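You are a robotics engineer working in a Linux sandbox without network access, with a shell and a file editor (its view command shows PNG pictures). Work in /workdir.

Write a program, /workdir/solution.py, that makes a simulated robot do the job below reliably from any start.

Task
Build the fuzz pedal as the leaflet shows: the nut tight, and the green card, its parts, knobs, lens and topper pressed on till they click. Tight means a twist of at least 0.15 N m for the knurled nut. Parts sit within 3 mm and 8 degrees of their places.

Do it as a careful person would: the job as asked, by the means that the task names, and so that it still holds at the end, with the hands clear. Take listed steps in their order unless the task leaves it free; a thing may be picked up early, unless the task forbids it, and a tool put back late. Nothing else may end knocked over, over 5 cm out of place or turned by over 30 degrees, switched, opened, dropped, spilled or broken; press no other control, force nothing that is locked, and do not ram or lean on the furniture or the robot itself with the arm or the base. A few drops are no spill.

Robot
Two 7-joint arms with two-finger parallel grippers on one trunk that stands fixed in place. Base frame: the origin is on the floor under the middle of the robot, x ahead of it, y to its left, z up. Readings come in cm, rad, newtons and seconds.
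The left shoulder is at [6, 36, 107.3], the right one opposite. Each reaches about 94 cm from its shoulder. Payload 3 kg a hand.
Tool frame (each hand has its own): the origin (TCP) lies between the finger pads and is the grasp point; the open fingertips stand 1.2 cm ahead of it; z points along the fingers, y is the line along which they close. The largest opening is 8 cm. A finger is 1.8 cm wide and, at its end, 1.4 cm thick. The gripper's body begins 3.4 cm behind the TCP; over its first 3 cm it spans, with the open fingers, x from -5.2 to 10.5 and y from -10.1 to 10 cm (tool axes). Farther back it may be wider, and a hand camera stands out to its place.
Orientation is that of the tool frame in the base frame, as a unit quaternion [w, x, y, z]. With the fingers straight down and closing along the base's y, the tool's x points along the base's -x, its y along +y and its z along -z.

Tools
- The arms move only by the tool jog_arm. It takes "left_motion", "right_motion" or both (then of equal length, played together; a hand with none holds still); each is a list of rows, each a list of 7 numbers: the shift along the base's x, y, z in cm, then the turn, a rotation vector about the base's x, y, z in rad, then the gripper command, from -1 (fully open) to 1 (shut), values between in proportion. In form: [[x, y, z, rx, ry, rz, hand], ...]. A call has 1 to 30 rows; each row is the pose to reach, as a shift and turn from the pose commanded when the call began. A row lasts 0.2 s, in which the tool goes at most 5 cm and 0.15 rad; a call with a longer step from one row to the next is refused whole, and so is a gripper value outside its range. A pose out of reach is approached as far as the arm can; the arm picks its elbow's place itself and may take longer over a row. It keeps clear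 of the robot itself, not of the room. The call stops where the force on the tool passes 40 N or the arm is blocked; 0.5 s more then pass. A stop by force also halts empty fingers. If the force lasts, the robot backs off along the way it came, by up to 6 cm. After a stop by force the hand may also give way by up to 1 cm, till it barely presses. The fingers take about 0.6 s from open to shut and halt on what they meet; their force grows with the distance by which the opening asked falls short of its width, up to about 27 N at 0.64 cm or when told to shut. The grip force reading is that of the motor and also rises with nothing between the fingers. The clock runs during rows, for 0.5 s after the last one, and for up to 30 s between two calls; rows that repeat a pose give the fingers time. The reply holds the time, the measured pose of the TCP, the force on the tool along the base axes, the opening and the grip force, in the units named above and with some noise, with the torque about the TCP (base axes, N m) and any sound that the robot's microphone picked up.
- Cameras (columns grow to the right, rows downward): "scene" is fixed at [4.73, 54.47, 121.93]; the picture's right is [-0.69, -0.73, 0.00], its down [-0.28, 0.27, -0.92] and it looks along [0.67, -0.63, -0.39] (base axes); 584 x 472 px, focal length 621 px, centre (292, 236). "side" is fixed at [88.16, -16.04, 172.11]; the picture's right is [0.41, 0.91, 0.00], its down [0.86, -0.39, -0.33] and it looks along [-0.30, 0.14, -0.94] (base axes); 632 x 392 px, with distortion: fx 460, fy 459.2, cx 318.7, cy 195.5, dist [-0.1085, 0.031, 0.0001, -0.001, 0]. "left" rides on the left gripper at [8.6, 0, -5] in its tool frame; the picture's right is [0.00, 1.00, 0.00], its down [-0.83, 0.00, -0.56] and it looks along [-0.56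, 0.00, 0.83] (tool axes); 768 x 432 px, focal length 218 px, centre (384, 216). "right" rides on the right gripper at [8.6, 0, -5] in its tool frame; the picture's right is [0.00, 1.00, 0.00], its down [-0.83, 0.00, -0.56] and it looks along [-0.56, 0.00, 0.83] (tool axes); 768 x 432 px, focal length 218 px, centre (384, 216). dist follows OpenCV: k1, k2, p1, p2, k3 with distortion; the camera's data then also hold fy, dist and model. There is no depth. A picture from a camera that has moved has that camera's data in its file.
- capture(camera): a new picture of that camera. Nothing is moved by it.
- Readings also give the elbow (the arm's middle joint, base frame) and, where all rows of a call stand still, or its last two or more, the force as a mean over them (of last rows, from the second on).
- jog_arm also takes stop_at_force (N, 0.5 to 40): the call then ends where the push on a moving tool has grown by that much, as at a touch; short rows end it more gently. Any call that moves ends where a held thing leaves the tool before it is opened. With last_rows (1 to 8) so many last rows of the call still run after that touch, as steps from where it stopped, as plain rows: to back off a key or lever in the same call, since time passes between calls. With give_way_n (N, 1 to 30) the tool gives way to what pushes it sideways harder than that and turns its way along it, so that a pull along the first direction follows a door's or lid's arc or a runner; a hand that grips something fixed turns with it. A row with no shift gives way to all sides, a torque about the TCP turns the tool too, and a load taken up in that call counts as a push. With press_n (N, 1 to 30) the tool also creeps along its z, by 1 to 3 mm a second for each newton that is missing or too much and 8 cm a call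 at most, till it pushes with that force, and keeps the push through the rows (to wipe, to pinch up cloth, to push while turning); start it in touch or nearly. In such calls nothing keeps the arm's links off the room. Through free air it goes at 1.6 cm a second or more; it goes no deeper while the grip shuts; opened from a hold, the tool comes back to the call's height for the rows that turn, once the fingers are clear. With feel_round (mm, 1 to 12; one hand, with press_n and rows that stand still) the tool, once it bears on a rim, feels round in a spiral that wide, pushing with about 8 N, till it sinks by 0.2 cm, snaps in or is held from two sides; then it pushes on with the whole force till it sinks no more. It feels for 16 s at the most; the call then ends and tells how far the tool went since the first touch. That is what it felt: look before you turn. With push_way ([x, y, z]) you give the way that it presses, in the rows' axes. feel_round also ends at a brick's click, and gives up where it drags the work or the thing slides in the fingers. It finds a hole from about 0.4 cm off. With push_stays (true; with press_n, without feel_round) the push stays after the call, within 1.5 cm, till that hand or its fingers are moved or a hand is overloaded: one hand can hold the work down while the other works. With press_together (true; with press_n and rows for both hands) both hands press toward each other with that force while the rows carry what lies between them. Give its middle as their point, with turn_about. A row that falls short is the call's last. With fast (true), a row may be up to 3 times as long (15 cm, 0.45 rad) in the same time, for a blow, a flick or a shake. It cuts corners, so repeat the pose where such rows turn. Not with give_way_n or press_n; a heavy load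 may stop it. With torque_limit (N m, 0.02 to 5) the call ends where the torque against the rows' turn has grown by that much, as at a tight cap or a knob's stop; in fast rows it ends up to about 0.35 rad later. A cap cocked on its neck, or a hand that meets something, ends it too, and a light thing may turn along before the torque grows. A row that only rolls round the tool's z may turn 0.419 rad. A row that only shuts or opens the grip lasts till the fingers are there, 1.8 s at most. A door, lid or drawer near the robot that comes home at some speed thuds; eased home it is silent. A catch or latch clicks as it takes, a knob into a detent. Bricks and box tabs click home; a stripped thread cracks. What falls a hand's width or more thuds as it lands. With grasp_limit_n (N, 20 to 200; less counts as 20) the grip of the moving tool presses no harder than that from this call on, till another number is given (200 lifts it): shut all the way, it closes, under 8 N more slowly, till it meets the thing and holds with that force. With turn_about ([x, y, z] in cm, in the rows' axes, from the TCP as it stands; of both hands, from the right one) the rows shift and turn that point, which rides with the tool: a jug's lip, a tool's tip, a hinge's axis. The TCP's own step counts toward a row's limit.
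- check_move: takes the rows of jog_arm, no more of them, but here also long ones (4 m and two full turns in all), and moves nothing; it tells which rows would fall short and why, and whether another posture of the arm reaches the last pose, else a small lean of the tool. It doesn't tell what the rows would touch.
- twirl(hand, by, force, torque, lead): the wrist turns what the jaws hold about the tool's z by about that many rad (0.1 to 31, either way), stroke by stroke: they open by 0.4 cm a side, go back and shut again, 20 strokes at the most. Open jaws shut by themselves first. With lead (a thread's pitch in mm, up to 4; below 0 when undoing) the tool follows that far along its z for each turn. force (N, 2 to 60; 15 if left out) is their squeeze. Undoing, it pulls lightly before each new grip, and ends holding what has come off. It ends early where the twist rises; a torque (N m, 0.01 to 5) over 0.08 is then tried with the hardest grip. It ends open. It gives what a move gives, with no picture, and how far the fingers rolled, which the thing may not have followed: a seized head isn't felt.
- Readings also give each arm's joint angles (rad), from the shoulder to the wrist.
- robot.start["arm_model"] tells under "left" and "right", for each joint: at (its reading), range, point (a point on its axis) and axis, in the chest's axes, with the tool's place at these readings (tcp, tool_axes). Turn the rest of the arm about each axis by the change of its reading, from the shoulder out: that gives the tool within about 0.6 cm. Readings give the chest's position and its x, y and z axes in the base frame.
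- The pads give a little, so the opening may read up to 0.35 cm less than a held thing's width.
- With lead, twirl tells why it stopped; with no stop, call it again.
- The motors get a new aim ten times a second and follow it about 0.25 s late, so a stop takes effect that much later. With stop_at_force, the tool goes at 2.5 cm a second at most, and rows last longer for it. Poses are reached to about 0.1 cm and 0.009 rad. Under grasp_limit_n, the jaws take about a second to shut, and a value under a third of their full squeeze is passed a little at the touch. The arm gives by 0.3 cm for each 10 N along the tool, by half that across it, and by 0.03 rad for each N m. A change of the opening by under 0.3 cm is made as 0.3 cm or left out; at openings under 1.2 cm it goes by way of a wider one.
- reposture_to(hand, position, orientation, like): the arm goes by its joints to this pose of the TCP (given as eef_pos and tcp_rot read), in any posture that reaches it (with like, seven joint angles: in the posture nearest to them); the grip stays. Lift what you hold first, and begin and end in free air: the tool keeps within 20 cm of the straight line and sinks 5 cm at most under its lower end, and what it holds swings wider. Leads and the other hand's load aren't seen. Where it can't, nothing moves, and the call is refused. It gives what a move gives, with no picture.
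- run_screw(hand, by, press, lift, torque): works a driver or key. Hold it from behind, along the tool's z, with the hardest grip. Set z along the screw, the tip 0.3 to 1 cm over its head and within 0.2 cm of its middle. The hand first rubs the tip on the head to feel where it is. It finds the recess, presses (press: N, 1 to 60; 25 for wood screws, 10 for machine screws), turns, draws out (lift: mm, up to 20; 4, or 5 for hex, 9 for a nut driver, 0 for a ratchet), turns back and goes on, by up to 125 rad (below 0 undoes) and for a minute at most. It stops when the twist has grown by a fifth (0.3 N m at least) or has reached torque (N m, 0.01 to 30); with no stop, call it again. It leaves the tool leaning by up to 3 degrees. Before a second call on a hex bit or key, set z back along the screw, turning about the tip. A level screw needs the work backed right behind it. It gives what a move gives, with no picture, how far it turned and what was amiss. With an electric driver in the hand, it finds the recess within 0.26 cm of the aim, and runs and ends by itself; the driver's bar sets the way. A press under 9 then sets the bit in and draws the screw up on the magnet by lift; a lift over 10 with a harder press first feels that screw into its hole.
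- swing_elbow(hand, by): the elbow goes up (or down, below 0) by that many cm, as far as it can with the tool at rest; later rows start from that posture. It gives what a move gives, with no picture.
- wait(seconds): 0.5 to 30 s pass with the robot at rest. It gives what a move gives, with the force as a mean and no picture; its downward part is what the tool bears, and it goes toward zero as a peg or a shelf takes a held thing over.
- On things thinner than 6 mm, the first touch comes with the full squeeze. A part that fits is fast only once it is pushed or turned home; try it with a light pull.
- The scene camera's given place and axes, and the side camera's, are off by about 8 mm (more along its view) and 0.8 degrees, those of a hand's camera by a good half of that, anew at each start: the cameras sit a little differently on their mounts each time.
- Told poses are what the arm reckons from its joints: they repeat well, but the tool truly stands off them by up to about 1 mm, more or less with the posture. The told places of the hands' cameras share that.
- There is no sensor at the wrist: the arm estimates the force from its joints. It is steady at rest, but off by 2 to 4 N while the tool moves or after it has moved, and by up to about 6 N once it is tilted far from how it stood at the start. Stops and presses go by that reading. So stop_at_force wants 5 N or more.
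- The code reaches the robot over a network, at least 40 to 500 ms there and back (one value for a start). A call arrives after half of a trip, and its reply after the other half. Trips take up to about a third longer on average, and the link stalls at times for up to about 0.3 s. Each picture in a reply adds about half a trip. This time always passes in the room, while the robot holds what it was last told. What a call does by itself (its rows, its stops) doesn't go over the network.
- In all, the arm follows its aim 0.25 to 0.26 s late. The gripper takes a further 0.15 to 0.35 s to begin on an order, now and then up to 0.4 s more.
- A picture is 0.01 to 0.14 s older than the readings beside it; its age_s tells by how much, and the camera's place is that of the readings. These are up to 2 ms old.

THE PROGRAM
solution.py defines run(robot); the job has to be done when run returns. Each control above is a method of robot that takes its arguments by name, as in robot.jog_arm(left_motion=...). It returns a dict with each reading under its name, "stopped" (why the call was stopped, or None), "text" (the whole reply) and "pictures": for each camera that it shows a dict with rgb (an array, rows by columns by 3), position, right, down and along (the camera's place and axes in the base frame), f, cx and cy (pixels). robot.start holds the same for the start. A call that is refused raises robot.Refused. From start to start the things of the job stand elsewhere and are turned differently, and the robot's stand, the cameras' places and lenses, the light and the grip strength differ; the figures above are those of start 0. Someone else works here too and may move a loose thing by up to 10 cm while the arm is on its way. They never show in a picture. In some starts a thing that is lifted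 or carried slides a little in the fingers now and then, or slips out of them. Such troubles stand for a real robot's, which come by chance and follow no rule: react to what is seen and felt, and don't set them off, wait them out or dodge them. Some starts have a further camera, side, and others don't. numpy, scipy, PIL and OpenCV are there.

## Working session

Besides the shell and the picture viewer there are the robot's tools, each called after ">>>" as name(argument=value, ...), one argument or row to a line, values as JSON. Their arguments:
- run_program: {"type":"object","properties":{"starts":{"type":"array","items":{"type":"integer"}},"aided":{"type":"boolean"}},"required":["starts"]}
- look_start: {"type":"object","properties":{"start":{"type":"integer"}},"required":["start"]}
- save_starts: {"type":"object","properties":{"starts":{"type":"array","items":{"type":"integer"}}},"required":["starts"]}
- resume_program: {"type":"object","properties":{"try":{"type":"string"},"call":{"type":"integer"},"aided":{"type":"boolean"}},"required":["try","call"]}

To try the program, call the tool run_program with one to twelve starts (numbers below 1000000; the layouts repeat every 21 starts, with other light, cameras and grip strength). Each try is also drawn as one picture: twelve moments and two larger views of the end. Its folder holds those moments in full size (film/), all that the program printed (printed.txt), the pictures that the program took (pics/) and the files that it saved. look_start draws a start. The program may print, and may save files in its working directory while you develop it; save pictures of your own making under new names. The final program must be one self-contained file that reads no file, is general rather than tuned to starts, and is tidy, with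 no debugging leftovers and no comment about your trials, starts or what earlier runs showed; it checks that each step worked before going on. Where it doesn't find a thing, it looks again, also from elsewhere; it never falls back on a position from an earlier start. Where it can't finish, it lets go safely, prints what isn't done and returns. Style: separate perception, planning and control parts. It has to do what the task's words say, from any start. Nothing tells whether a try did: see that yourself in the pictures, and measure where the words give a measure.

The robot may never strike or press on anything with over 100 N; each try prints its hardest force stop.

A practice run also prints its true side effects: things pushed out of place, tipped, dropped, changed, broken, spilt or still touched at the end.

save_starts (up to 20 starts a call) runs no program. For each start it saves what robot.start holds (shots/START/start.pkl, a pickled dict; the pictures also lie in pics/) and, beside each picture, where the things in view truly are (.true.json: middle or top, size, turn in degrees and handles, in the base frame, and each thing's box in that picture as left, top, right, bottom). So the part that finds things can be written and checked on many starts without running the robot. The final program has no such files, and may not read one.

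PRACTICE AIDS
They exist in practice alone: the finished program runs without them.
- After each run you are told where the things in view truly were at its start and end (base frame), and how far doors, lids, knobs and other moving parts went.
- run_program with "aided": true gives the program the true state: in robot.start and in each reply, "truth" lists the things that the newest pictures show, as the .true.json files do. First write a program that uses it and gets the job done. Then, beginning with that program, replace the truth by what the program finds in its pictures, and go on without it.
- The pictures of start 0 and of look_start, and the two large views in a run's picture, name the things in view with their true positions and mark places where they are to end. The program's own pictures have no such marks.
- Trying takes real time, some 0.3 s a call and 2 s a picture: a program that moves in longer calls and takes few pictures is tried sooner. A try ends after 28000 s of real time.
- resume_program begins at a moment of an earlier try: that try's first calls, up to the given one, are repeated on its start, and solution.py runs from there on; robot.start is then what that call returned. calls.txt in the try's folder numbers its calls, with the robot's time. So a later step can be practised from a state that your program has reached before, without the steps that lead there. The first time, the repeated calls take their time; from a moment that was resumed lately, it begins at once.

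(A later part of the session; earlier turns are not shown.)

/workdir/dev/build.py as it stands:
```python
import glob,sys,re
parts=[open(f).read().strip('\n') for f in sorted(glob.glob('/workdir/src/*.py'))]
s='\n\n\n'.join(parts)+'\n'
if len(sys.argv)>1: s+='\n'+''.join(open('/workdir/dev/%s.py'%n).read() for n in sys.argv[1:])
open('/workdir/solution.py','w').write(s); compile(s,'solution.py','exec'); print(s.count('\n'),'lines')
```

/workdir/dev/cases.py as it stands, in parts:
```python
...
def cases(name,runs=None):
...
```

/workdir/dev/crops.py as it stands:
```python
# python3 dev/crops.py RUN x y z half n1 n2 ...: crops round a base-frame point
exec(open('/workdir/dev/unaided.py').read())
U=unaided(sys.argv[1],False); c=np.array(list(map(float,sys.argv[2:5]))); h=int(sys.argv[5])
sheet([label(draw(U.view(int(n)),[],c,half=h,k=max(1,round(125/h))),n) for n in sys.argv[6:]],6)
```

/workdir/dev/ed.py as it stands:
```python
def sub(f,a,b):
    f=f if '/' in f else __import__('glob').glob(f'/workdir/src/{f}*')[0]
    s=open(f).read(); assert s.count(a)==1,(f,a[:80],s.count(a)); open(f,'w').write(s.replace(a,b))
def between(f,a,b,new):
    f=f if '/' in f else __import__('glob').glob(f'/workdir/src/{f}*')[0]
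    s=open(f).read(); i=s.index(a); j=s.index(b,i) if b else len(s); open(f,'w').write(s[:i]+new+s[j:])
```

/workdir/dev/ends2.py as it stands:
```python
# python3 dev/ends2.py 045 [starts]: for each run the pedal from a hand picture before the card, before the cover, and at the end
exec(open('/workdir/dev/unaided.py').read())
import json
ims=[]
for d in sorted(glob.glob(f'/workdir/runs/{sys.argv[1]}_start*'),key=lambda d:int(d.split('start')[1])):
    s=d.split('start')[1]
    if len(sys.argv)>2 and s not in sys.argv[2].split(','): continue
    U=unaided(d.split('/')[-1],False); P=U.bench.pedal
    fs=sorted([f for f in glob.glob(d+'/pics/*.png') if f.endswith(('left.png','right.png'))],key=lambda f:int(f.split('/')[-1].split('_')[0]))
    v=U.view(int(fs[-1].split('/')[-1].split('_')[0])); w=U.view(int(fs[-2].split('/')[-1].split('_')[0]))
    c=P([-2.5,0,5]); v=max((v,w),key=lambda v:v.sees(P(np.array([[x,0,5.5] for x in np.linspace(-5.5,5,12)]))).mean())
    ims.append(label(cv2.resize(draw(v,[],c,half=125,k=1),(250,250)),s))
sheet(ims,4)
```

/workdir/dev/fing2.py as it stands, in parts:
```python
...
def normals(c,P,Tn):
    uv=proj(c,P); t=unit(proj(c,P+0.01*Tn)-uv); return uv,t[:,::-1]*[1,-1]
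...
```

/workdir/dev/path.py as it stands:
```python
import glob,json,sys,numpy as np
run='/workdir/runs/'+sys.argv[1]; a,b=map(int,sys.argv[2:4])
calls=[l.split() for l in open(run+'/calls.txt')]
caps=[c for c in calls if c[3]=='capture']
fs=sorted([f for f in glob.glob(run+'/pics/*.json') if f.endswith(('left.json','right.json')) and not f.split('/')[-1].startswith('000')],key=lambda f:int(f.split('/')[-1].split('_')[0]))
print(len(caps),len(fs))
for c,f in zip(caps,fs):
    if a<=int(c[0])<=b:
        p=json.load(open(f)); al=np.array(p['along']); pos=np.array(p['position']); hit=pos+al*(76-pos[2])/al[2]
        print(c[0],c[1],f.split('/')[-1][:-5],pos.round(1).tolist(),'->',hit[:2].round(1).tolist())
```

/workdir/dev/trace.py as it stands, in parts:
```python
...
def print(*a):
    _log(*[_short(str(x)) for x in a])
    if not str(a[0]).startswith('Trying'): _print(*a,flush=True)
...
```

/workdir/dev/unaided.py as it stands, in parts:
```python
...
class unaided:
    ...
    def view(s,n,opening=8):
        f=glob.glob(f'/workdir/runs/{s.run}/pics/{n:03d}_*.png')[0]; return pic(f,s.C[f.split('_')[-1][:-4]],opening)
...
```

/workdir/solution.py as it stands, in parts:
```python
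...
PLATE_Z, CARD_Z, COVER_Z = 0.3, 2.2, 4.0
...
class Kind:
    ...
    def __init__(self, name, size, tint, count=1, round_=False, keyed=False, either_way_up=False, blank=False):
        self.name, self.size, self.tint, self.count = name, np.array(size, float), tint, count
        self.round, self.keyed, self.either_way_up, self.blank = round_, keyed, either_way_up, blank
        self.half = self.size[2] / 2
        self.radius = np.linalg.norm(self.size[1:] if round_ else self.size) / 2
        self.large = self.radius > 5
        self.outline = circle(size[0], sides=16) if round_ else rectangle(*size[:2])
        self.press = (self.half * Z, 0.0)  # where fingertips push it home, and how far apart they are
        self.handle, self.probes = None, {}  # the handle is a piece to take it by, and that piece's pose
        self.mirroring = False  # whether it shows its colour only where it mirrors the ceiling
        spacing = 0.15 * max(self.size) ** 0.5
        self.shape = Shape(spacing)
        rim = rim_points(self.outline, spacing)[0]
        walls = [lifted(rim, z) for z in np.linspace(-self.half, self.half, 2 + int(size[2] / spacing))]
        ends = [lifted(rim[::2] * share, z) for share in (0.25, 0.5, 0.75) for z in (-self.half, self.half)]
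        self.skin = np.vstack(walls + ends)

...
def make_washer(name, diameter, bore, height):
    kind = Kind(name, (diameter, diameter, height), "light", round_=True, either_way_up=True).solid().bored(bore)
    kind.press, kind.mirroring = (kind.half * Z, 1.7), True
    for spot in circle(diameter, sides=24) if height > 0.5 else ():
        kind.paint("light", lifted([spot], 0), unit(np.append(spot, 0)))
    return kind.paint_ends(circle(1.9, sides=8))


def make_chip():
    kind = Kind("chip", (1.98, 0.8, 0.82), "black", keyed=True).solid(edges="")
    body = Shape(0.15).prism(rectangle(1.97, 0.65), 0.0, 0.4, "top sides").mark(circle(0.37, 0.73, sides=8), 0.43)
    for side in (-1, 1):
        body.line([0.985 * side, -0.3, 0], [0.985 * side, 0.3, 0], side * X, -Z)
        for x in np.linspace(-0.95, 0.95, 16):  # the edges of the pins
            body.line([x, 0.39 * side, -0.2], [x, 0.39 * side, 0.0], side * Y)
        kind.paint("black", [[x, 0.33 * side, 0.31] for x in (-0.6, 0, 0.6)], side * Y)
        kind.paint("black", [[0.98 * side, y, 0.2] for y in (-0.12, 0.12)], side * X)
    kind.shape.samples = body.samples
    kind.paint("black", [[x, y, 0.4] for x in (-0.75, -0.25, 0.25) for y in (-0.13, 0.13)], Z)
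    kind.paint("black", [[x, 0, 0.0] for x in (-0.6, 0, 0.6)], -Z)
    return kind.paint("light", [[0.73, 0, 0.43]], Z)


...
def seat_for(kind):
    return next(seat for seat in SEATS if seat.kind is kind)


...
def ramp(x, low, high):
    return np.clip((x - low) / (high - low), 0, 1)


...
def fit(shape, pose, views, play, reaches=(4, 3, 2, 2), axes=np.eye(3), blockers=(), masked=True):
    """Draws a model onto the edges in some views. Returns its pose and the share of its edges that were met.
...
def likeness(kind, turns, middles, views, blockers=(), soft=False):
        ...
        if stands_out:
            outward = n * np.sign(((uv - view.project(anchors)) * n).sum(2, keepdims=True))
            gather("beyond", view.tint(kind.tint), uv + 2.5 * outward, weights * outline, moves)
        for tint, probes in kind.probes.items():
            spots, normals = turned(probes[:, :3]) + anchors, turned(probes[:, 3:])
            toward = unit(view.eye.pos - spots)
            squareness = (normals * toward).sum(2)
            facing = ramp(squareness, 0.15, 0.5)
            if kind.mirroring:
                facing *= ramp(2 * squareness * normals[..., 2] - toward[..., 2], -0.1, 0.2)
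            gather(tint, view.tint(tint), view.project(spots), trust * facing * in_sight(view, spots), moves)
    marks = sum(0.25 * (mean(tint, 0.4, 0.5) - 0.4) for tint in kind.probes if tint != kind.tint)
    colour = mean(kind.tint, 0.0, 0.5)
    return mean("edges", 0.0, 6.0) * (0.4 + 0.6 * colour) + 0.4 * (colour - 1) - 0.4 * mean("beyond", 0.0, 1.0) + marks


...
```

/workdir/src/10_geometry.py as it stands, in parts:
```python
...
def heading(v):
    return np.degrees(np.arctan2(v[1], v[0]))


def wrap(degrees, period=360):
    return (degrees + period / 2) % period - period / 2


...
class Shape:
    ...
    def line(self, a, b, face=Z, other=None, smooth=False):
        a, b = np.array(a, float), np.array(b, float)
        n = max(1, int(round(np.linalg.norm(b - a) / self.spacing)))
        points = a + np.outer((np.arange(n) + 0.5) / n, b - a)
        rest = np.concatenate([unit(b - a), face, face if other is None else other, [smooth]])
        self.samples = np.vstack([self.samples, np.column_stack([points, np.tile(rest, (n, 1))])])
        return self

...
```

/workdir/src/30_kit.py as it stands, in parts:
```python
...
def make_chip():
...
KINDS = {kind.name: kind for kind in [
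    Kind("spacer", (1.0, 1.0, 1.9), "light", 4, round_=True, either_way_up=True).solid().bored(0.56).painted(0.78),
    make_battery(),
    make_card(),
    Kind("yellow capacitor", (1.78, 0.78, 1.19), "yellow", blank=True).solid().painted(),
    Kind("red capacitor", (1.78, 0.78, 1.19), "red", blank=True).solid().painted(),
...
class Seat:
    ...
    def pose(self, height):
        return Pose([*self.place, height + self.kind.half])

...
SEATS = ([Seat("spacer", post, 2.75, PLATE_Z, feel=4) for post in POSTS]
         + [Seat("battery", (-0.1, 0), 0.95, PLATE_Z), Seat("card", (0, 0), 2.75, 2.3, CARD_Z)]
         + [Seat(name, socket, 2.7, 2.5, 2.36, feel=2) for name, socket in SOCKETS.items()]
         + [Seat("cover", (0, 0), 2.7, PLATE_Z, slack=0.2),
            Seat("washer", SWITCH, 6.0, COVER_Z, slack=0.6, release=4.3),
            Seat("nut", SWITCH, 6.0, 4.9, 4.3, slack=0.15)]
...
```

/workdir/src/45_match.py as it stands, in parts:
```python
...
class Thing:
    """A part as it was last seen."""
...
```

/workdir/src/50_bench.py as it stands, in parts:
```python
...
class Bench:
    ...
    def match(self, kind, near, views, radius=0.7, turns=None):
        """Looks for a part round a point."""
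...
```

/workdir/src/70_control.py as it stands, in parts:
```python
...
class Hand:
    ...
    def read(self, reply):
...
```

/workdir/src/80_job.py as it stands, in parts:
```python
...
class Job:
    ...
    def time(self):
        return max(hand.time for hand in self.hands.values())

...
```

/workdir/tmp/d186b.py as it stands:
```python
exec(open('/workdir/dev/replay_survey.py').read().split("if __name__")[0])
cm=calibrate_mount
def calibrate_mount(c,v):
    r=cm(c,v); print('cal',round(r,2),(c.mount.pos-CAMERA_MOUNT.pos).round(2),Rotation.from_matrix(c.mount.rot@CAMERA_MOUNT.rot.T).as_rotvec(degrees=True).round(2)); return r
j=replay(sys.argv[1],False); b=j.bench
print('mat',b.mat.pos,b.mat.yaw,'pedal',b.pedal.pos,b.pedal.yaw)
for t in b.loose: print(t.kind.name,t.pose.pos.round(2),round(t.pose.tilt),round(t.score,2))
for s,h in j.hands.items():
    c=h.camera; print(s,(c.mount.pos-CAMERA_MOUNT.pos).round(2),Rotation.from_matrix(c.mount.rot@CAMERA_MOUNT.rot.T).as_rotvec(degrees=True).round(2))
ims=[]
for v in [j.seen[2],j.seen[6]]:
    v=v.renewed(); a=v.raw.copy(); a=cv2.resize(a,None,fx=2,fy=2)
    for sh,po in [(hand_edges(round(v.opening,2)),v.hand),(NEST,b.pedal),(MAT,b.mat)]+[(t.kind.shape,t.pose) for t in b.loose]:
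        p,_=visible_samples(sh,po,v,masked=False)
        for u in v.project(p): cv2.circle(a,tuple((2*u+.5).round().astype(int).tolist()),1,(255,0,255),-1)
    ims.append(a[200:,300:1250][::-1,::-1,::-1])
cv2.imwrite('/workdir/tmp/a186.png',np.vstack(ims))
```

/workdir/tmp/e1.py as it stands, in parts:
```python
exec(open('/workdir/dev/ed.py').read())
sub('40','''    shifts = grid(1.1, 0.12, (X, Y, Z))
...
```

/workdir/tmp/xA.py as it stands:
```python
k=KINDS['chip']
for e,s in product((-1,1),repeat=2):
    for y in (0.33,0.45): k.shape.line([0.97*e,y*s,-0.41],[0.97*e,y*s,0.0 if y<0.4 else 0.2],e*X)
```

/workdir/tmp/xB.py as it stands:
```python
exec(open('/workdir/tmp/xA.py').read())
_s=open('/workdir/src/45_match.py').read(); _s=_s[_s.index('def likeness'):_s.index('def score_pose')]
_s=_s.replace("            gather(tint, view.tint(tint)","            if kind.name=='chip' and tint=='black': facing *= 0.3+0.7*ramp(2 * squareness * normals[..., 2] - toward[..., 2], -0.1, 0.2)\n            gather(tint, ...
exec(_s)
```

```bash
cd /workdir && cat > tmp/tw.py <<'EOF'
exec(open('/workdir/dev/unaided.py').read()); exec(open('/workdir/dev/cases.py').read())
L0=likeness; k0=KINDS['chip']; k1=KINDS['chip']=make_chip(); exec(open('/workdir/tmp/xB.py').read()); L1=likeness
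k2=make_chip()
for e,s in product((-1,1),repeat=2): k2.shape.line([0.97*e,0.33*s,-0.41],[0.97*e,0.33*s,0.2],e*X)
VAR=dict(old=(k0,L0),pins=(k1,L0),both=(k1,L1),mirror=(k0,L1),inner=(k2,L1))
if sys.argv[1]=='end':
    U=unaided('051_start188',False); b=U.bench; b.fitted=[Thing(x.kind,x.pose(x.home or x.rest)) for x in SEATS[:8]]; b.loose=[t for t in b.loose if t.kind.name!='card']
    c=np.array([63.2,-20.4,77.0]); VS=[[U.view(n) for n in ns] for ns in ([397],[397,401],[397,401,405],[540,543,548],[401,405])]
    for n,(k,likeness) in VAR.items():
        print(n,[f"{t.score:.2f}/{t.pose.rot[2,0]:.0f}/{heading(t.pose.rot[:,2]):.0f}" for vs in VS for t in [b.match(k,c,vs,0.8)]],flush=True)
else:
  t0=time.time()
  for run in ['041_start138','037_start113']+sorted(d.split('/')[-1] for p in ('042','038') for d in glob.glob('/workdir/runs/%s_start*'%p)):
    if time.time()-t0>50: break
    for _,vs,S,t,B in cases('chip',[run]):
        c=np.array(t['centre']); o=[]
        for n,(k,likeness) in VAR.items():
            th=B.match(k,c,vs[:2],.8); o.append(f"{th.score:.2f}/{abs(wrap(th.pose.yaw-t['yaw']-90)):.0f}/{th.pose.tilt:.0f}")
        print(run,t['tilt'],o,flush=True)
EOF
(timeout 100 python3 tmp/tw.py end > tmp/v1.txt 2>&1 & timeout 100 python3 tmp/tw.py x > tmp/v2.txt 2>&1; wait); cat tmp/v1.txt tmp/v2.txt | cut -c1-150
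```

```text
old ['0.28/-1/-120', '0.16/-1/-113', '0.10/1/148', '0.11/-1/-120', '0.08/1/139']
pins ['0.36/1/-120', '0.18/-1/-117', '0.11/-1/-119', '0.15/-1/-119', '0.06/1/141']
both ['0.36/1/-120', '0.30/-1/-117', '0.27/-1/-119', '0.29/-1/-121', '0.19/-1/-120']
mirror ['0.28/-1/-120', '0.28/-1/-113', '0.22/-1/-116', '0.25/-1/-118', '0.15/1/139']
inner ['0.33/1/-119', '0.32/-1/-123', '0.27/-1/-118', '0.30/-1/-121', '0.19/-1/-120']
041_start138 0 ['0.23/2/0', '0.22/2/0', '0.16/0/0', '0.14/2/0', '0.17/0/0']
037_start113 0 ['0.52/1/0', '0.52/1/0', '0.51/1/0', '0.51/1/0', '0.51/1/0']
038_start121 0 ['0.42/3/0', '0.42/3/0', '0.43/3/0', '0.43/3/0', '0.44/4/0']
038_start122 90 ['0.55/180/90', '0.54/180/90', '0.75/178/90', '0.82/179/90', '0.79/178/90']
038_start123 0 ['0.83/1/0', '0.83/1/0', '0.83/1/0', '0.83/1/0', '0.83/1/0']
038_start124 0 ['0.63/0/0', '0.60/0/0', '0.60/0/0', '0.63/0/0', '0.61/0/0']
038_start125 90 ['0.19/91/88', '0.25/78/97', '0.26/92/89', '0.24/92/89', '0.30/103/97']
038_start126 0 ['0.87/1/0', '0.79/1/0', '0.81/1/0', '0.90/1/0', '0.86/1/0']
038_start127 0 ['0.71/0/0', '0.68/0/0', '0.67/0/0', '0.71/0/0', '0.66/0/0']
038_start128 0 ['0.63/0/0', '0.57/0/0', '0.59/1/0', '0.65/0/0', '0.64/1/0']
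042_start144 0 ['0.94/0/0', '0.94/1/0', '0.94/1/0', '0.93/1/0', '0.93/1/0']
042_start145 0 ['0.56/0/0', '0.54/0/0', '0.54/0/0', '0.53/1/0', '0.55/0/0']
```

```bash
cd /workdir && cat > tmp/e2.py <<'EOF'
exec(open('/workdir/dev/ed.py').read())
sub('30','self.mirroring = False  # whether it shows its colour only where it mirrors the ceiling','self.gloss = 0.0  # how far its colour is lost where it mirrors the bench and not the ceiling')
sub('30','kind.press, kind.mirroring = (kind.half * Z, 1.7), True','kind.press, kind.gloss = (kind.half * Z, 1.7), 1.0')
sub('30','''            body.line([x, 0.39 * side, -0.2], [x, 0.39 * side, 0.0], side * Y)
''','''            body.line([x, 0.39 * side, -0.2], [x, 0.39 * side, 0.0], side * Y)
        for end in (-1, 1):  # the outermost pins, as they show from the ends
            body.line([0.97 * end, 0.33 * side, -0.41], [0.97 * end, 0.33 * side, 0.2], end * X)
''')
sub('30','    kind.shape.samples = body.samples\n','    kind.shape.samples, kind.gloss = body.samples, 0.6\n')
sub('45','''            if kind.mirroring:
                facing *= ramp(2 * squareness * normals[..., 2] - toward[..., 2], -0.1, 0.2)
''','''            if tint == kind.tint:
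                facing *= 1 - kind.gloss * ramp(2 * squareness * normals[..., 2] - toward[..., 2], 0.2, -0.1)
''')
EOF
python3 tmp/e2.py; python3 dev/build.py; grep -n mirroring solution.py; awk 'length>120' solution.py
cat > tmp/d188d.py <<'EOF'
exec(open('/workdir/dev/unaided.py').read())
U=unaided('051_start188',False); b=U.bench; b.fitted=[Thing(x.kind,x.pose(x.home or x.rest)) for x in SEATS[:8]]; b.loose=[t for t in b.loose if t.kind.name!='card']
c=np.array([63.2,-20.4,77.0]); k=KINDS['chip']
print([f"{t.score:.2f}/{t.pose.rot[2,0]:.0f}/{heading(t.pose.rot[:,2]):.0f}" for ns in ([397],[397,401],[397,401,405],[540,543,548],[401,405]) for t in [b.match(k,c,[U.view(n) for n in ns],0.8)]])
EOF
(python3 tmp/d188d.py; python3 tmp/d186b.py 051_start186) & timeout 200 python3 dev/mock.py 42 2>&1 | tail -5; wait; cp solution.py keep/solution_052.py; md5sum solution.py
```

```text
2367 lines
['0.34/1/-120', '0.31/-1/-123', '0.25/-1/-118', '0.28/-1/-121', '0.17/-1/-120']
cal 0.62 [-1.05 -0.29  1.29] [-0.22 -0.14 -0.3 ]
cal 0.62 [-0.64 -0.38  0.44] [ 0.12 -0.18 -0.6 ]
mat [64.165 -6.991 76.   ] 0.025141928923318912 pedal [64.165 -6.991 76.   ] 0.04996543580733585
card [64.19 12.21 77.  ] 0 0.66
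cover [64.19  3.8  77.87] 0 0.74
left [-1.05 -0.22  1.3 ] [-0.1  -0.16 -0.01]
right [-0.65 -0.29  0.46] [ 0.49 -0.23 -0.24]
The pedal is built.
116ad154dc7fe3d0469202670788fea0  solution.py
```

>>> run_program(
  starts=[186,188,192,193,194,195,196,197],
)

```text
start 186: the program ran to its end; ended at 2951 s after 1139 calls; force stops 0; side effects: none; picture: runs/053_start186/film.png
truly, at the start (base frame, cm): pedal battery middle [73.3, 25.4, 76.9], turned 81.0 degrees; board spacer middle [77.9, 16.3, 75.9], turned 17.0 degrees; board spacer middle [58.5, 28.5, 75.9], turned -153.0 degrees; board spacer middle [56.0, 21.5, 76.9], turned -49.0 degrees; board spacer middle [61.3, 22.8, 76.9], turned 142.0 degrees; pedal cover middle [64.2, 3.8, 77.8], turned -90.0 degrees; switch washer middle [70.0, -28.5, 77.0], turned -90.0 degrees; pedal circuit card middle [64.2, 12.2, 78.8], turned -90.0 degrees; chip middle [58.9, -36.4, 76.4], turned 101.0 degrees; film capacitor middle [52.3, -21.4, 75.4], turned -160.0 degrees; film capacitor middle [63.8, -31.9, 76.4], turned 164.0 degrees; knurled nut middle [75.4, -37.8, 76.0], turned 10.0 degrees; pedal knob middle [73.4, -32.5, 76.7], turned -149.0 degrees; pedal knob middle [64.0, -36.2, 76.7], turned -25.0 degrees; pedal knob middle [60.5, -32.9, 76.7], turned -86.0 degrees; lamp lens middle [52.5, -9.2, 75.5], turned -121.0 degrees
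truly, at the end (base frame, cm): board spacer middle [69.9, -9.0, 77.2], turned 33.0 degrees; board spacer middle [58.7, -4.9, 77.2], turned 162.0 degrees; board spacer middle [69.9, -5.0, 77.2], turned -65.0 degrees; board spacer middle [58.7, -8.9, 77.2], turned 135.0 degrees; pedal cover middle [64.3, -6.9, 78.2], turned -90.0 degrees; switch washer middle [60.1, -7.0, 80.1], turned -89.0 degrees; pedal circuit card middle [64.3, -7.0, 80.1], turned -90.0 degrees; film capacitor middle [64.6, -8.7, 79.0], turned -90.0 degrees; film capacitor middle [62.2, -8.7, 79.0], turned 90.0 degrees; knurled nut middle [60.1, -7.0, 80.7], turned -22.0 degrees; pedal knob middle [68.9, -5.6, 80.9], turned -90.0 degrees; pedal knob middle [66.3, -7.0, 80.9], turned -90.0 degrees; pedal knob middle [68.9, -8.4, 80.9], turned -90.0 degrees; lamp lens middle [63.3, -7.0, 80.6], turned -120.0 degrees; switch topper middle [60.1, -7.0, 82.0], turned -53.0 degrees
Trying again: the spacer is no longer there.
Trying again: stopped in row 8 (right hand): the held thing left the tool; the commanded pose is now the measured one.
Trying again: there is no room to take the chip.
Trying again: there is no room to take the chip.
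The pedal is built.

start 188: the program ran to its end; ended at 1531 s after 681 calls; force stops 0; side effects: none; picture: runs/053_start188/film.png
truly, at the start (base frame, cm): pedal battery middle [58.9, 16.5, 76.9], turned -81.0 degrees; board spacer middle [64.7, 23.1, 76.9], turned 0.0 degrees; board spacer middle [82.5, 10.2, 75.9], turned -90.0 degrees; board spacer middle [77.1, 11.0, 76.9], turned 5.0 degrees; board spacer middle [65.3, 27.7, 75.9], turned -150.0 degrees; pedal cover middle [69.2, 3.8, 77.8], turned -90.0 degrees; switch washer middle [75.0, -28.5, 77.0], turned -90.0 degrees; pedal circuit card middle [69.2, 12.2, 78.8], turned -90.0 degrees; chip middle [58.1, -18.7, 76.0], turned 151.0 degrees; film capacitor middle [59.6, -7.0, 76.4], turned 55.0 degrees; film capacitor middle [63.4, -15.5, 76.6], turned -90.0 degrees; knurled nut middle [59.1, -33.9, 76.4], turned 104.0 degrees; pedal knob middle [75.2, -33.8, 76.7], turned -177.0 degrees; pedal knob middle [61.8, -38.8, 76.7], turned 180.0 degrees; pedal knob middle [79.5, -35.9, 76.7], turned -53.0 degrees; lamp lens middle [76.1, -37.3, 76.5], turned 0.0 degrees
truly, at the end (base frame, cm): pedal battery middle [69.3, -7.0, 77.2], turned -90.0 degrees; board spacer middle [63.7, -9.0, 77.2], turned -1.0 degrees; board spacer middle [74.9, -5.0, 77.2], turned -104.0 degrees; board spacer middle [74.9, -9.0, 77.2], turned -9.0 degrees; board spacer middle [63.7, -5.0, 77.2], turned 164.0 degrees; pedal cover middle [69.3, -7.0, 78.2], turned -90.0 degrees; switch washer middle [65.1, -7.0, 80.1], turned -90.0 degrees; pedal circuit card middle [69.3, -7.0, 80.1], turned -90.0 degrees; chip middle [68.3, -5.5, 78.8], turned -90.0 degrees; film capacitor middle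 [69.6, -8.7, 79.0], turned 90.0 degrees; film capacitor middle [67.2, -8.7, 79.0], turned -90.0 degrees; knurled nut middle [65.1, -7.0, 80.7], turned 90.0 degrees; pedal knob middle [73.9, -8.4, 80.9], turned -89.0 degrees; pedal knob middle [71.3, -7.0, 80.9], turned -90.0 degrees; pedal knob middle [73.9, -5.6, 80.9], turned -89.0 degrees; lamp lens middle [68.3, -7.0, 80.6], turned 0.0 degrees
Trying again: the arm fell short.
The pedal is built.

start 192: the program ran to its end; ended at 1947 s after 805 calls; force stops 0; side effects: none; picture: runs/053_start192/film.png
truly, at the start (base frame, cm): pedal battery middle [72.5, 18.0, 75.9], turned -12.0 degrees; board spacer middle [56.4, 28.2, 75.9], turned -35.0 degrees; board spacer middle [65.5, 27.9, 75.9], turned -61.0 degrees; board spacer middle [50.4, 25.0, 76.9], turned -99.0 degrees; board spacer middle [52.6, 31.6, 75.9], turned -110.0 degrees; pedal cover middle [59.2, 3.8, 77.8], turned -90.0 degrees; switch washer middle [65.0, -28.5, 77.0], turned -90.0 degrees; pedal circuit card middle [59.2, 12.2, 78.8], turned -90.0 degrees; chip middle [65.4, -15.5, 77.0], turned -90.0 degrees; film capacitor middle [50.1, -36.7, 76.4], turned -128.0 degrees; film capacitor middle [56.7, -38.9, 76.4], turned 38.0 degrees; knurled nut middle [59.2, -28.5, 76.4], turned -90.0 degrees; pedal knob middle [64.1, -34.7, 76.7], turned -142.0 degrees; pedal knob middle [58.4, -34.7, 76.7], turned 85.0 degrees; pedal knob middle [51.4, -31.1, 76.7], turned 24.0 degrees; lamp lens middle [68.0, -36.8, 76.5], turned -167.0 degrees
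truly, at the end (base frame, cm): pedal battery middle [59.3, -6.9, 77.2], turned -90.0 degrees; board spacer middle [64.9, -4.9, 77.2], turned -31.0 degrees; board spacer middle [53.7, -4.9, 77.2], turned -142.0 degrees; pedal cover middle [59.3, -6.9, 78.2], turned -90.0 degrees; switch washer middle [55.1, -7.0, 80.1], turned -89.0 degrees; pedal circuit card middle [59.3, -6.9, 80.1], turned -90.0 degrees; chip middle [58.3, -5.4, 78.8], turned -90.0 degrees; film capacitor middle [59.6, -8.6, 79.0], turned -90.0 degrees; film capacitor middle [57.2, -8.6, 79.0], turned 90.0 degrees; knurled nut middle [55.1, -6.9, 80.7], turned -109.0 degrees; pedal knob middle [61.3, -6.9, 80.9], turned -90.0 degrees; pedal knob middle [63.9, -5.5, 80.9], turned -90.0 degrees; pedal knob middle [63.9, -8.3, 80.9], turned -90.0 degrees; lamp lens middle [58.3, -6.9, 80.6], turned -168.0 degrees; switch topper middle [55.1, -6.9, 82.0], turned 100.0 degrees
Trying again: the spacer is no longer there.
Trying again: stopped in row 8 (left hand): the held thing left the tool; the commanded pose is now the measured one.
Trying again: stopped in row 8 (right hand): the held thing left the tool; the commanded pose is now the measured one.
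The pedal is built.

start 193: the program ran to its end; ended at 1594 s after 770 calls; force stops 0; side effects: none; picture: runs/053_start193/film.png
truly, at the start (base frame, cm): pedal battery middle [67.4, 17.2, 75.9], turned -104.0 degrees; board spacer middle [44.1, 13.2, 76.9], turned 135.0 degrees; board spacer middle [45.4, 25.5, 75.9], turned -29.0 degrees; board spacer middle [45.5, 4.1, 76.9], turned 65.0 degrees; board spacer middle [58.4, 11.9, 76.9], turned -145.0 degrees; pedal cover middle [54.2, -1.2, 77.8], turned -90.0 degrees; switch washer middle [60.0, -33.5, 77.0], turned -90.0 degrees; pedal circuit card middle [54.2, 7.2, 78.8], turned -90.0 degrees; chip middle [64.5, -11.9, 76.4], turned 41.0 degrees; film capacitor middle [44.8, -12.0, 76.4], turned 105.0 degrees; film capacitor middle [42.7, -31.5, 75.4], turned 19.0 degrees; knurled nut middle [44.1, -42.8, 76.4], turned 0.0 degrees; pedal knob middle [60.1, -39.4, 76.7], turned 173.0 degrees; pedal knob middle [41.6, -21.6, 75.9], turned 99.0 degrees; pedal knob middle [53.7, -39.0, 76.7], turned -159.0 degrees; lamp lens middle [50.0, -42.8, 76.5], turned -170.0 degrees
truly, at the end (base frame, cm): pedal battery middle [54.3, -12.1, 77.2], turned -90.0 degrees; board spacer middle [48.7, -14.0, 77.2], turned 136.0 degrees; board spacer middle [48.7, -10.0, 77.2], turned -31.0 degrees; board spacer middle [59.9, -14.1, 77.2], turned 68.0 degrees; board spacer middle [59.9, -10.1, 77.2], turned 125.0 degrees; pedal cover middle [54.2, -12.0, 78.2], turned -90.0 degrees; switch washer middle [50.1, -12.0, 80.1], turned -91.0 degrees; pedal circuit card middle [54.3, -12.0, 80.1], turned -90.0 degrees; chip middle [53.3, -10.5, 78.8], turned -90.0 degrees; film capacitor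 middle [54.6, -13.7, 79.0], turned 91.0 degrees; film capacitor middle [52.2, -13.7, 79.0], turned 90.0 degrees; knurled nut middle [50.1, -12.0, 80.7], turned -18.0 degrees; pedal knob middle [56.3, -12.0, 80.9], turned -91.0 degrees; pedal knob middle [58.9, -13.4, 80.9], turned -90.0 degrees; pedal knob middle [58.9, -10.6, 80.9], turned -89.0 degrees; lamp lens middle [53.3, -12.0, 80.6], turned -171.0 degrees
The pedal is built.

start 194: the program ran to its end; ended at 1866 s after 857 calls; force stops 1, the hardest at 40 N; side effects: none; picture: runs/053_start194/film.png
truly, at the start (base frame, cm): pedal battery middle [59.8, 31.5, 76.9], turned 132.0 degrees; board spacer middle [81.7, 20.4, 75.9], turned 123.0 degrees; board spacer middle [59.2, 38.7, 75.9], turned 8.0 degrees; board spacer middle [78.0, 17.8, 76.9], turned 7.0 degrees; board spacer middle [79.7, 38.9, 75.9], turned 42.0 degrees; pedal cover middle [69.2, 13.8, 77.8], turned -90.0 degrees; switch washer middle [75.0, -18.5, 77.0], turned -90.0 degrees; pedal circuit card middle [69.2, 22.2, 78.8], turned -90.0 degrees; chip middle [75.4, -5.5, 77.0], turned -90.0 degrees; film capacitor middle [71.2, -27.9, 76.4], turned 79.0 degrees; film capacitor middle [56.4, -9.1, 75.4], turned -52.0 degrees; knurled nut middle [57.7, -21.0, 75.9], turned -65.0 degrees; pedal knob middle [75.4, -25.2, 76.7], turned 120.0 degrees; pedal knob middle [67.8, -24.1, 76.7], turned 57.0 degrees; pedal knob middle [76.4, -29.1, 76.7], turned 118.0 degrees; lamp lens middle [60.5, -26.9, 76.5], turned 48.0 degrees
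truly, at the end (base frame, cm): pedal battery middle [69.3, 3.0, 77.2], turned -90.0 degrees; board spacer middle [74.9, 5.0, 77.2], turned 146.0 degrees; board spacer middle [74.9, 1.0, 77.2], turned 6.0 degrees; pedal cover middle [69.3, 3.0, 78.2], turned -90.0 degrees; switch washer middle [65.1, 3.0, 80.1], turned -91.0 degrees; pedal circuit card middle [69.3, 3.0, 80.1], turned -90.0 degrees; chip middle [68.3, 4.5, 78.8], turned -90.0 degrees; film capacitor middle [69.6, 1.3, 79.0], turned 90.0 degrees; film capacitor middle [67.2, 1.3, 79.0], turned -90.0 degrees; knurled nut middle [65.1, 3.0, 80.7], turned -101.0 degrees; pedal knob middle [73.9, 4.4, 80.9], turned -90.0 degrees; pedal knob middle [73.9, 1.6, 80.9], turned -90.0 degrees; pedal knob middle [71.3, 3.0, 80.9], turned -91.0 degrees; lamp lens middle [68.3, 3.0, 80.6], turned 48.0 degrees; switch topper middle [65.1, 3.0, 82.0], turned -180.0 degrees
The pedal is built.

start 195: the program ran to its end; ended at 1493 s after 699 calls; force stops 0; side effects: none; picture: runs/053_start195/film.png
truly, at the start (base frame, cm): pedal battery middle [53.0, 34.6, 76.9], turned -85.0 degrees; board spacer middle [65.8, 21.3, 75.9], turned -32.0 degrees; board spacer middle [55.3, 39.4, 75.9], turned 24.0 degrees; board spacer middle [66.0, 28.2, 75.9], turned -68.0 degrees; board spacer middle [63.9, 36.9, 75.9], turned 79.0 degrees; pedal cover middle [50.3, 10.8, 77.8], turned -93.0 degrees; switch washer middle [60.0, -18.5, 77.0], turned -90.0 degrees; pedal circuit card middle [54.2, 22.2, 78.8], turned -90.0 degrees; chip middle [64.2, 3.2, 76.4], turned 58.0 degrees; film capacitor middle [65.8, -17.9, 75.6], turned 0.0 degrees; film capacitor middle [48.4, -5.5, 76.6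], turned -90.0 degrees; knurled nut middle [42.9, -23.7, 76.0], turned -176.0 degrees; pedal knob middle [58.9, -25.6, 76.7], turned -83.0 degrees; pedal knob middle [42.7, -16.8, 75.9], turned -109.0 degrees; pedal knob middle [50.1, -28.3, 76.7], turned -43.0 degrees; lamp lens middle [63.8, -21.8, 76.5], turned 75.0 degrees
truly, at the end (base frame, cm): pedal battery middle [54.3, 3.0, 77.2], turned -90.0 degrees; board spacer middle [59.9, 1.1, 77.2], turned -33.0 degrees; board spacer middle [48.7, 1.0, 77.2], turned 25.0 degrees; board spacer middle [59.9, 5.0, 77.2], turned -83.0 degrees; board spacer middle [48.7, 5.0, 77.2], turned 51.0 degrees; pedal cover middle [54.3, 3.0, 78.2], turned -90.0 degrees; switch washer middle [50.1, 3.0, 80.1], turned -90.0 degrees; pedal circuit card middle [54.3, 3.0, 80.1], turned -90.0 degrees; chip middle [53.3, 4.5, 78.8], turned -89.0 degrees; film capacitor middle [54.6, 1.3, 79.0], turned -90.0 degrees; film capacitor middle [52.2, 1.3, 79.0], turned 90.0 degrees; knurled nut middle [50.1, 3.0, 80.7], turned 108.0 degrees; pedal knob middle [58.9, 4.4, 80.9], turned -91.0 degrees; pedal knob middle [58.9, 1.6, 80.9], turned -90.0 degrees; pedal knob middle [56.3, 3.0, 80.9], turned -90.0 degrees; lamp lens middle [53.3, 3.0, 80.6], turned 78.0 degrees
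Trying again: the spacer is no longer there.
The pedal is built.

start 196: the program ran to its end; ended at 1565 s after 674 calls; force stops 0; side effects: none; picture: runs/053_start196/film.png
truly, at the start (base frame, cm): pedal battery middle [66.4, 22.1, 75.9], turned -163.0 degrees; board spacer middle [62.1, 3.9, 76.9], turned -86.0 degrees; board spacer middle [59.2, 24.1, 75.9], turned -155.0 degrees; board spacer middle [56.4, 12.2, 76.9], turned 128.0 degrees; board spacer middle [44.5, 7.3, 76.9], turned -54.0 degrees; pedal cover middle [54.2, -1.2, 77.8], turned -90.0 degrees; switch washer middle [60.0, -33.5, 77.0], turned -90.0 degrees; pedal circuit card middle [54.2, 7.2, 78.8], turned -90.0 degrees; chip middle [55.2, -36.9, 76.4], turned -127.0 degrees; film capacitor middle [58.4, -43.9, 76.4], turned 119.0 degrees; film capacitor middle [42.5, -23.4, 75.4], turned -155.0 degrees; knurled nut middle [43.2, -39.4, 76.1], turned 1.0 degrees; pedal knob middle [49.0, -37.9, 76.7], turned 90.0 degrees; pedal knob middle [63.0, -38.7, 76.7], turned 119.0 degrees; pedal knob middle [42.6, -33.5, 75.7], turned -69.0 degrees; lamp lens middle [49.2, -44.9, 76.5], turned -10.0 degrees
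truly, at the end (base frame, cm): pedal battery middle [54.2, -12.0, 77.3], turned -89.0 degrees; board spacer middle [59.8, -13.9, 77.3], turned -87.0 degrees; board spacer middle [48.6, -14.1, 77.3], turned 146.0 degrees; board spacer middle [59.8, -9.9, 77.5], turned -55.0 degrees; pedal cover middle [54.2, -12.0, 78.3], turned -89.0 degrees; switch washer middle [50.0, -12.2, 80.3], turned -100.0 degrees; pedal circuit card middle [54.2, -12.1, 80.3], turned -89.0 degrees; chip middle [53.2, -10.5, 79.0], turned -90.0 degrees; film capacitor middle [54.6, -13.7, 79.0], turned 91.0 degrees; film capacitor middle [52.2, -13.8, 79.0], turned 91.0 degrees; knurled nut middle [50.0, -12.2, 80.8], turned -12.0 degrees; pedal knob middle [58.8, -10.7, 81.1], turned -88.0 degrees; pedal knob middle [56.2, -12.1, 81.1], turned -89.0 degrees; pedal knob middle [58.8, -13.5, 81.0], turned -89.0 degrees; lamp lens middle [53.2, -12.1, 80.7], turned -11.0 degrees; switch topper middle [50.0, -12.2, 82.1], turned 135.0 degrees
The pedal is built.

start 197: the program ran to its end; ended at 3161 s after 1069 calls; force stops 0; side effects: none; picture: runs/053_start197/film.png
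truly, at the start (base frame, cm): pedal battery middle [70.6, 2.4, 76.6], turned 63.0 degrees; board spacer middle [55.1, 26.9, 75.9], turned -84.0 degrees; board spacer middle [49.8, 12.7, 76.9], turned -2.0 degrees; board spacer middle [59.0, 12.7, 76.9], turned -107.0 degrees; board spacer middle [72.8, 15.6, 75.9], turned 104.0 degrees; pedal cover middle [59.2, -1.2, 77.8], turned -90.0 degrees; switch washer middle [65.0, -33.5, 77.0], turned -90.0 degrees; pedal circuit card middle [59.2, 7.2, 78.8], turned -90.0 degrees; chip middle [54.1, -40.8, 76.4], turned -111.0 degrees; film capacitor middle [47.0, -20.5, 75.4], turned -11.0 degrees; film capacitor middle [46.4, -13.9, 75.4], turned -35.0 degrees; knurled nut middle [47.8, -31.4, 75.9], turned 130.0 degrees; pedal knob middle [55.8, -37.4, 76.7], turned -94.0 degrees; pedal knob middle [47.5, -26.2, 76.1], turned -138.0 degrees; pedal knob middle [53.4, -27.0, 76.7], turned -90.0 degrees; lamp lens middle [69.0, -36.3, 76.5], turned -72.0 degrees
truly, at the end (base frame, cm): pedal battery middle [59.3, -12.0, 77.2], turned -90.0 degrees; board spacer middle [64.9, -14.0, 77.2], turned -106.0 degrees; board spacer middle [53.7, -14.0, 77.2], turned 103.0 degrees; pedal cover middle [59.3, -12.0, 78.2], turned -90.0 degrees; switch washer middle [55.1, -12.0, 80.1], turned -90.0 degrees; pedal circuit card middle [59.3, -12.0, 80.1], turned -90.0 degrees; chip middle [58.3, -10.5, 78.8], turned -90.0 degrees; film capacitor middle [59.6, -13.7, 79.0], turned 90.0 degrees; film capacitor middle [57.2, -13.7, 79.0], turned 90.0 degrees; knurled nut middle [55.1, -12.0, 80.7], turned 69.0 degrees; pedal knob middle [61.3, -12.0, 80.9], turned -90.0 degrees; pedal knob middle [63.9, -10.6, 80.9], turned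 -90.0 degrees; pedal knob middle [63.9, -13.4, 80.9], turned -89.0 degrees; lamp lens middle [58.3, -12.0, 80.6], turned -71.0 degrees; switch topper middle [55.1, -12.0, 82.0], turned -14.0 degrees; parcel middle [79.2, 57.0, 78.5], turned -90.0 degrees
The pedal is built.
```

```bash
cd /workdir; python3 dev/ends2.py 053; cp tmp/a.png tmp/ends.png; python3 dev/path.py 053_start186 1 1200 | awk '{x=$8;y=$9;gsub(/[][,]/,"",x);gsub(/[][,]/,"",y); if (x>52&&x<76&&y>-16&&y<2) printf "%s:%s ",$1,$3}'; echo; echo; python3 dev/path.py 053_start196 1 1200 | awk '{x=$8;y=$9;gsub(/[][,]/,"",x);gsub(/[][,]/,"",y); if (x>40&&x<68&&y>-21&&y<-3) printf "%s:%s ",$1,$3}'; echo; awk '{d=$2-p; p=$2; if ($4=="jog_arm" && d>9) print FILENAME, $1, d}' runs/053_start196/calls.txt | tail -30 | awk '{printf "%s:%s ",$2,$3}'; grep -c twirl runs/053_start196/calls.txt;  grep twirl runs/053_start196/calls.txt | sed -n '1p;$p'
```

```text
3:003_left 4:004_right 11:013_left 21:025_left 28:033_right 31:037_right 34:041_right 38:046_right 41:049_right 44:053_right 49:060_left 60:074_left 69:086_left 76:094_left 86:106_left 95:117_left 99:121_left 105:128_left 115:139_left 125:151_left 128:154_left 132:159_left 137:164_left 149:178_left 163:194_left 171:203_left 175:207_left 188:222_left 200:235_left 203:238_left 207:242_left 212:248_left 225:262_left 251:290_left 268:308_right 273:313_right 287:328_right 299:341_right 304:346_right 315:358_right 320:363_right 332:376_right 340:384_right 345:390_right 353:398_right 364:409_right 370:416_right 381:427_right 384:430_right 391:438_right 395:442_right 399:446_right 407:455_right 430:479_right 440:490_left 449:499_left 459:509_right 462:512_right 465:515_right 468:518_right 484:535_left 518:570_left 527:579_left 537:590_right 540:593_right 543:596_right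 546:599_right 553:606_right 561:615_right 577:632_left 580:635_left 584:639_right 594:650_right 597:653_right 615:672_left 618:675_left 631:688_right 634:691_right 637:694_right 640:697_right 643:700_right 663:721_left 666:724_left 677:735_left 685:744_right 706:765_right 709:768_right 712:771_right 715:774_right 723:783_right 734:795_left 743:804_left 768:830_right 772:834_right 776:838_right 786:849_right 789:852_right 793:856_right 797:860_right 801:864_right 812:876_right 817:881_right 828:892_right 831:895_right 835:899_right 840:904_right 848:912_right 871:936_right 878:943_right 884:949_right 888:953_right 893:958_right 900:965_right 906:971_right 912:977_right 924:990_right 929:995_right 934:1000_right 941:1007_right 944:1010_right 998:1066_right 1003:1071_right 1008:1076_right 1026:1094_right 1032:1101_right 1037:1106_right 1045:1114_right 1056:1125_right 1061:1130_right 1066:1135_right 1074:1143_right 1077:1146_right 1085:1154_right 1090:1159_right 1095:1165_right 1102:1172_right 1123:1193_right 1131:1201_right 1134:1204_right 

4:004_right 31:037_right 41:049_right 225:262_right 244:283_right 250:289_right 275:316_right 280:321_right 314:357_right 330:374_right 409:457_right 448:498_right 453:503_right 
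626:10.2 21
476 982.9 s twirl
516 1239.3 s twirl
```

View /workdir/tmp/ends.png

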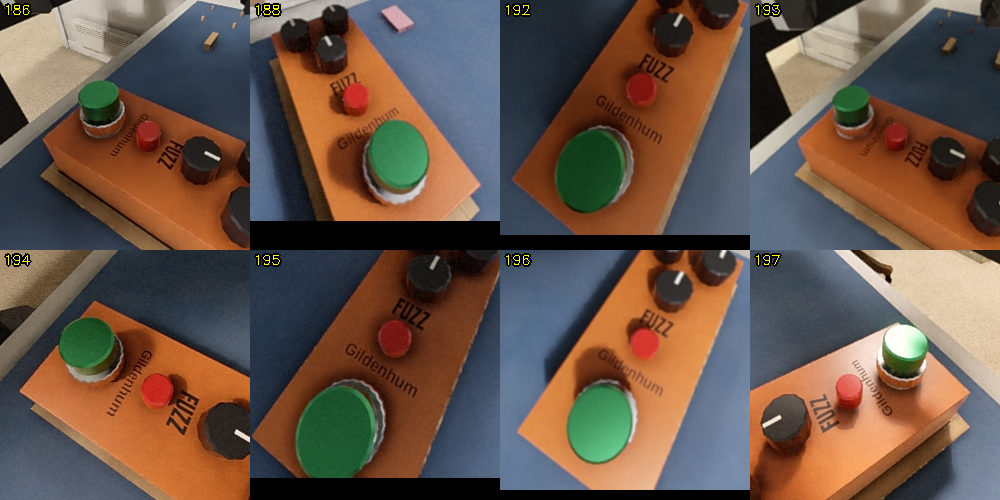

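```bash
cd /workdir && sed -i 's/k=max(1,round(125\/h))),n)/k=max(1,round(125\/h))),n)/' dev/crops.py; (python3 dev/crops.py 053_start186 63.3 -6.5 78.8 62 881 892 895 899 904 912; cp tmp/a.png tmp/b186.png); python3 dev/path.py 053_start196 380 700 | awk '{printf "%s:%s ",$1,$3}'; python3 dev/path.py 053_start196 380 700 | awk '{split($3,a,"_"); print a[1]}' | awk 'NR%3==0' | tail -12 > tmp/ns.txt; python3 dev/crops.py 053_start196 54.2 -12 78 125 $(cat tmp/ns.txt)
```

```text
114: 386:433_right 391:438_right 396:443_right 403:451_right 406:454_right 409:457_right 413:461_right 418:466_right 426:475_right 429:478_right 432:481_right 437:486_right 448:498_right 453:503_right 458:508_right 465:515_right 468:518_right 526:581_right 531:586_right 536:592_right 544:600_right 547:603_right 554:610_right 560:616_right 566:623_right 574:631_right 578:635_right 585:642_right 589:646_right 595:652_right 602:660_right 606:664_right 613:671_right 618:676_right 623:681_right 632:690_right 635:693_right 642:701_right 646:705_right 650:709_right 655:714_right 662:721_right 665:724_right 
```

View /workdir/tmp/b186.png

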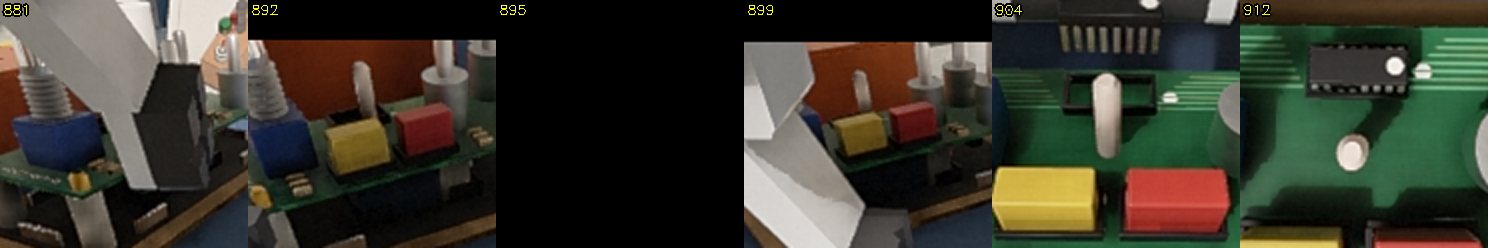

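View /workdir/tmp/a.png

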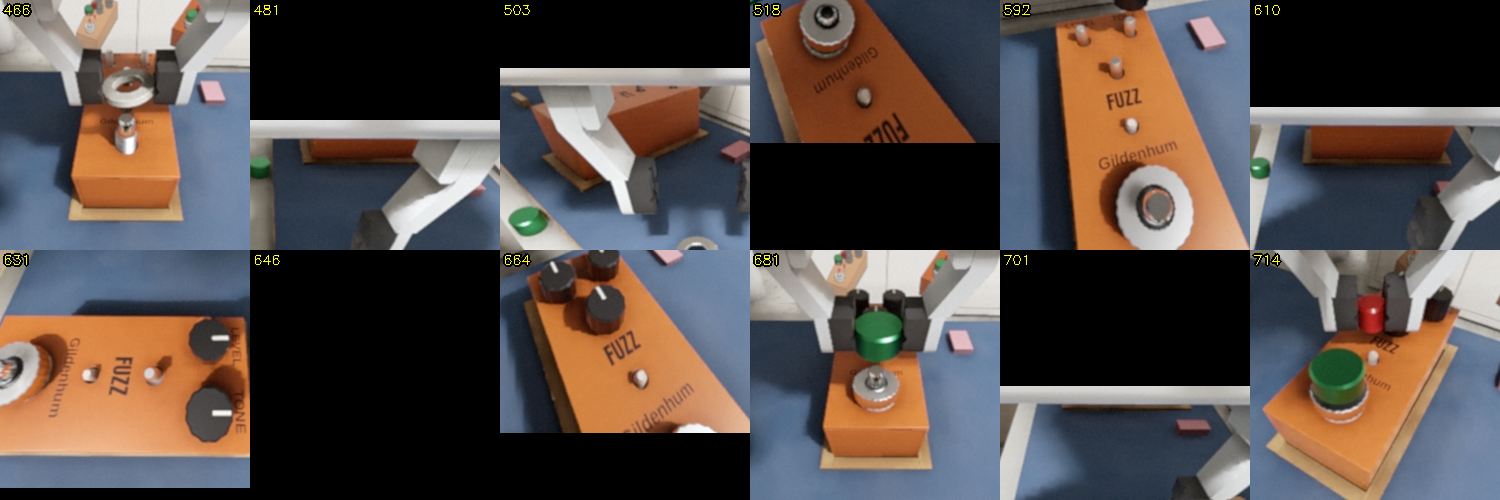

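```bash
cd /workdir && cat > tmp/d196.py <<'EOF'
exec(open('/workdir/dev/unaided.py').read())
U=unaided('053_start196',False); b=U.bench; k=KINDS['cover']; p0=b.pedal@seat_for(k).pose(PLATE_Z)
for ns in ([457,461,466],[508,515,518],[581,592,600,603],[623,631,635],[652,660,664],[681,690,693],[714,721,724]):
    vs=[U.view(n) for n in ns]; p,met=fit(k.shape,p0,vs,(0.3,0.3,0.3,4,4,3),(6,5,4,3,2,2))
    print(ns,(p.pos-p0.pos).round(2),Rotation.from_matrix(p.rot@p0.rot.T).as_rotvec(degrees=True).round(1),round(met,2),flush=True)
EOF
timeout 60 python3 tmp/d196.py; md5sum solution.py
```

```text
[457, 461, 466] [-0.01 -0.01  0.03] [ 0.6  0.  -0.4] 0.47
[508, 515, 518] [ 0.04 -0.08  0.01] [-0.6  0.4  0.3] 0.36
[581, 592, 600, 603] [-0.   -0.06 -0.  ] [-0.9 -0.2 -0.5] 0.48
[623, 631, 635] [ 0.04 -0.02 -0.01] [0.1 0.1 0.3] 0.42
[652, 660, 664] [ 0.02 -0.02  0.  ] [ 0.5  0.2 -0.3] 0.38
[681, 690, 693] [-0.01 -0.01 -0.01] [-0.9 -0.5  0.4] 0.3
[714, 721, 724] [-0.01 -0.06  0.19] [ 2.9 -0.4  0.5] 0.33
116ad154dc7fe3d0469202670788fea0  solution.py
```

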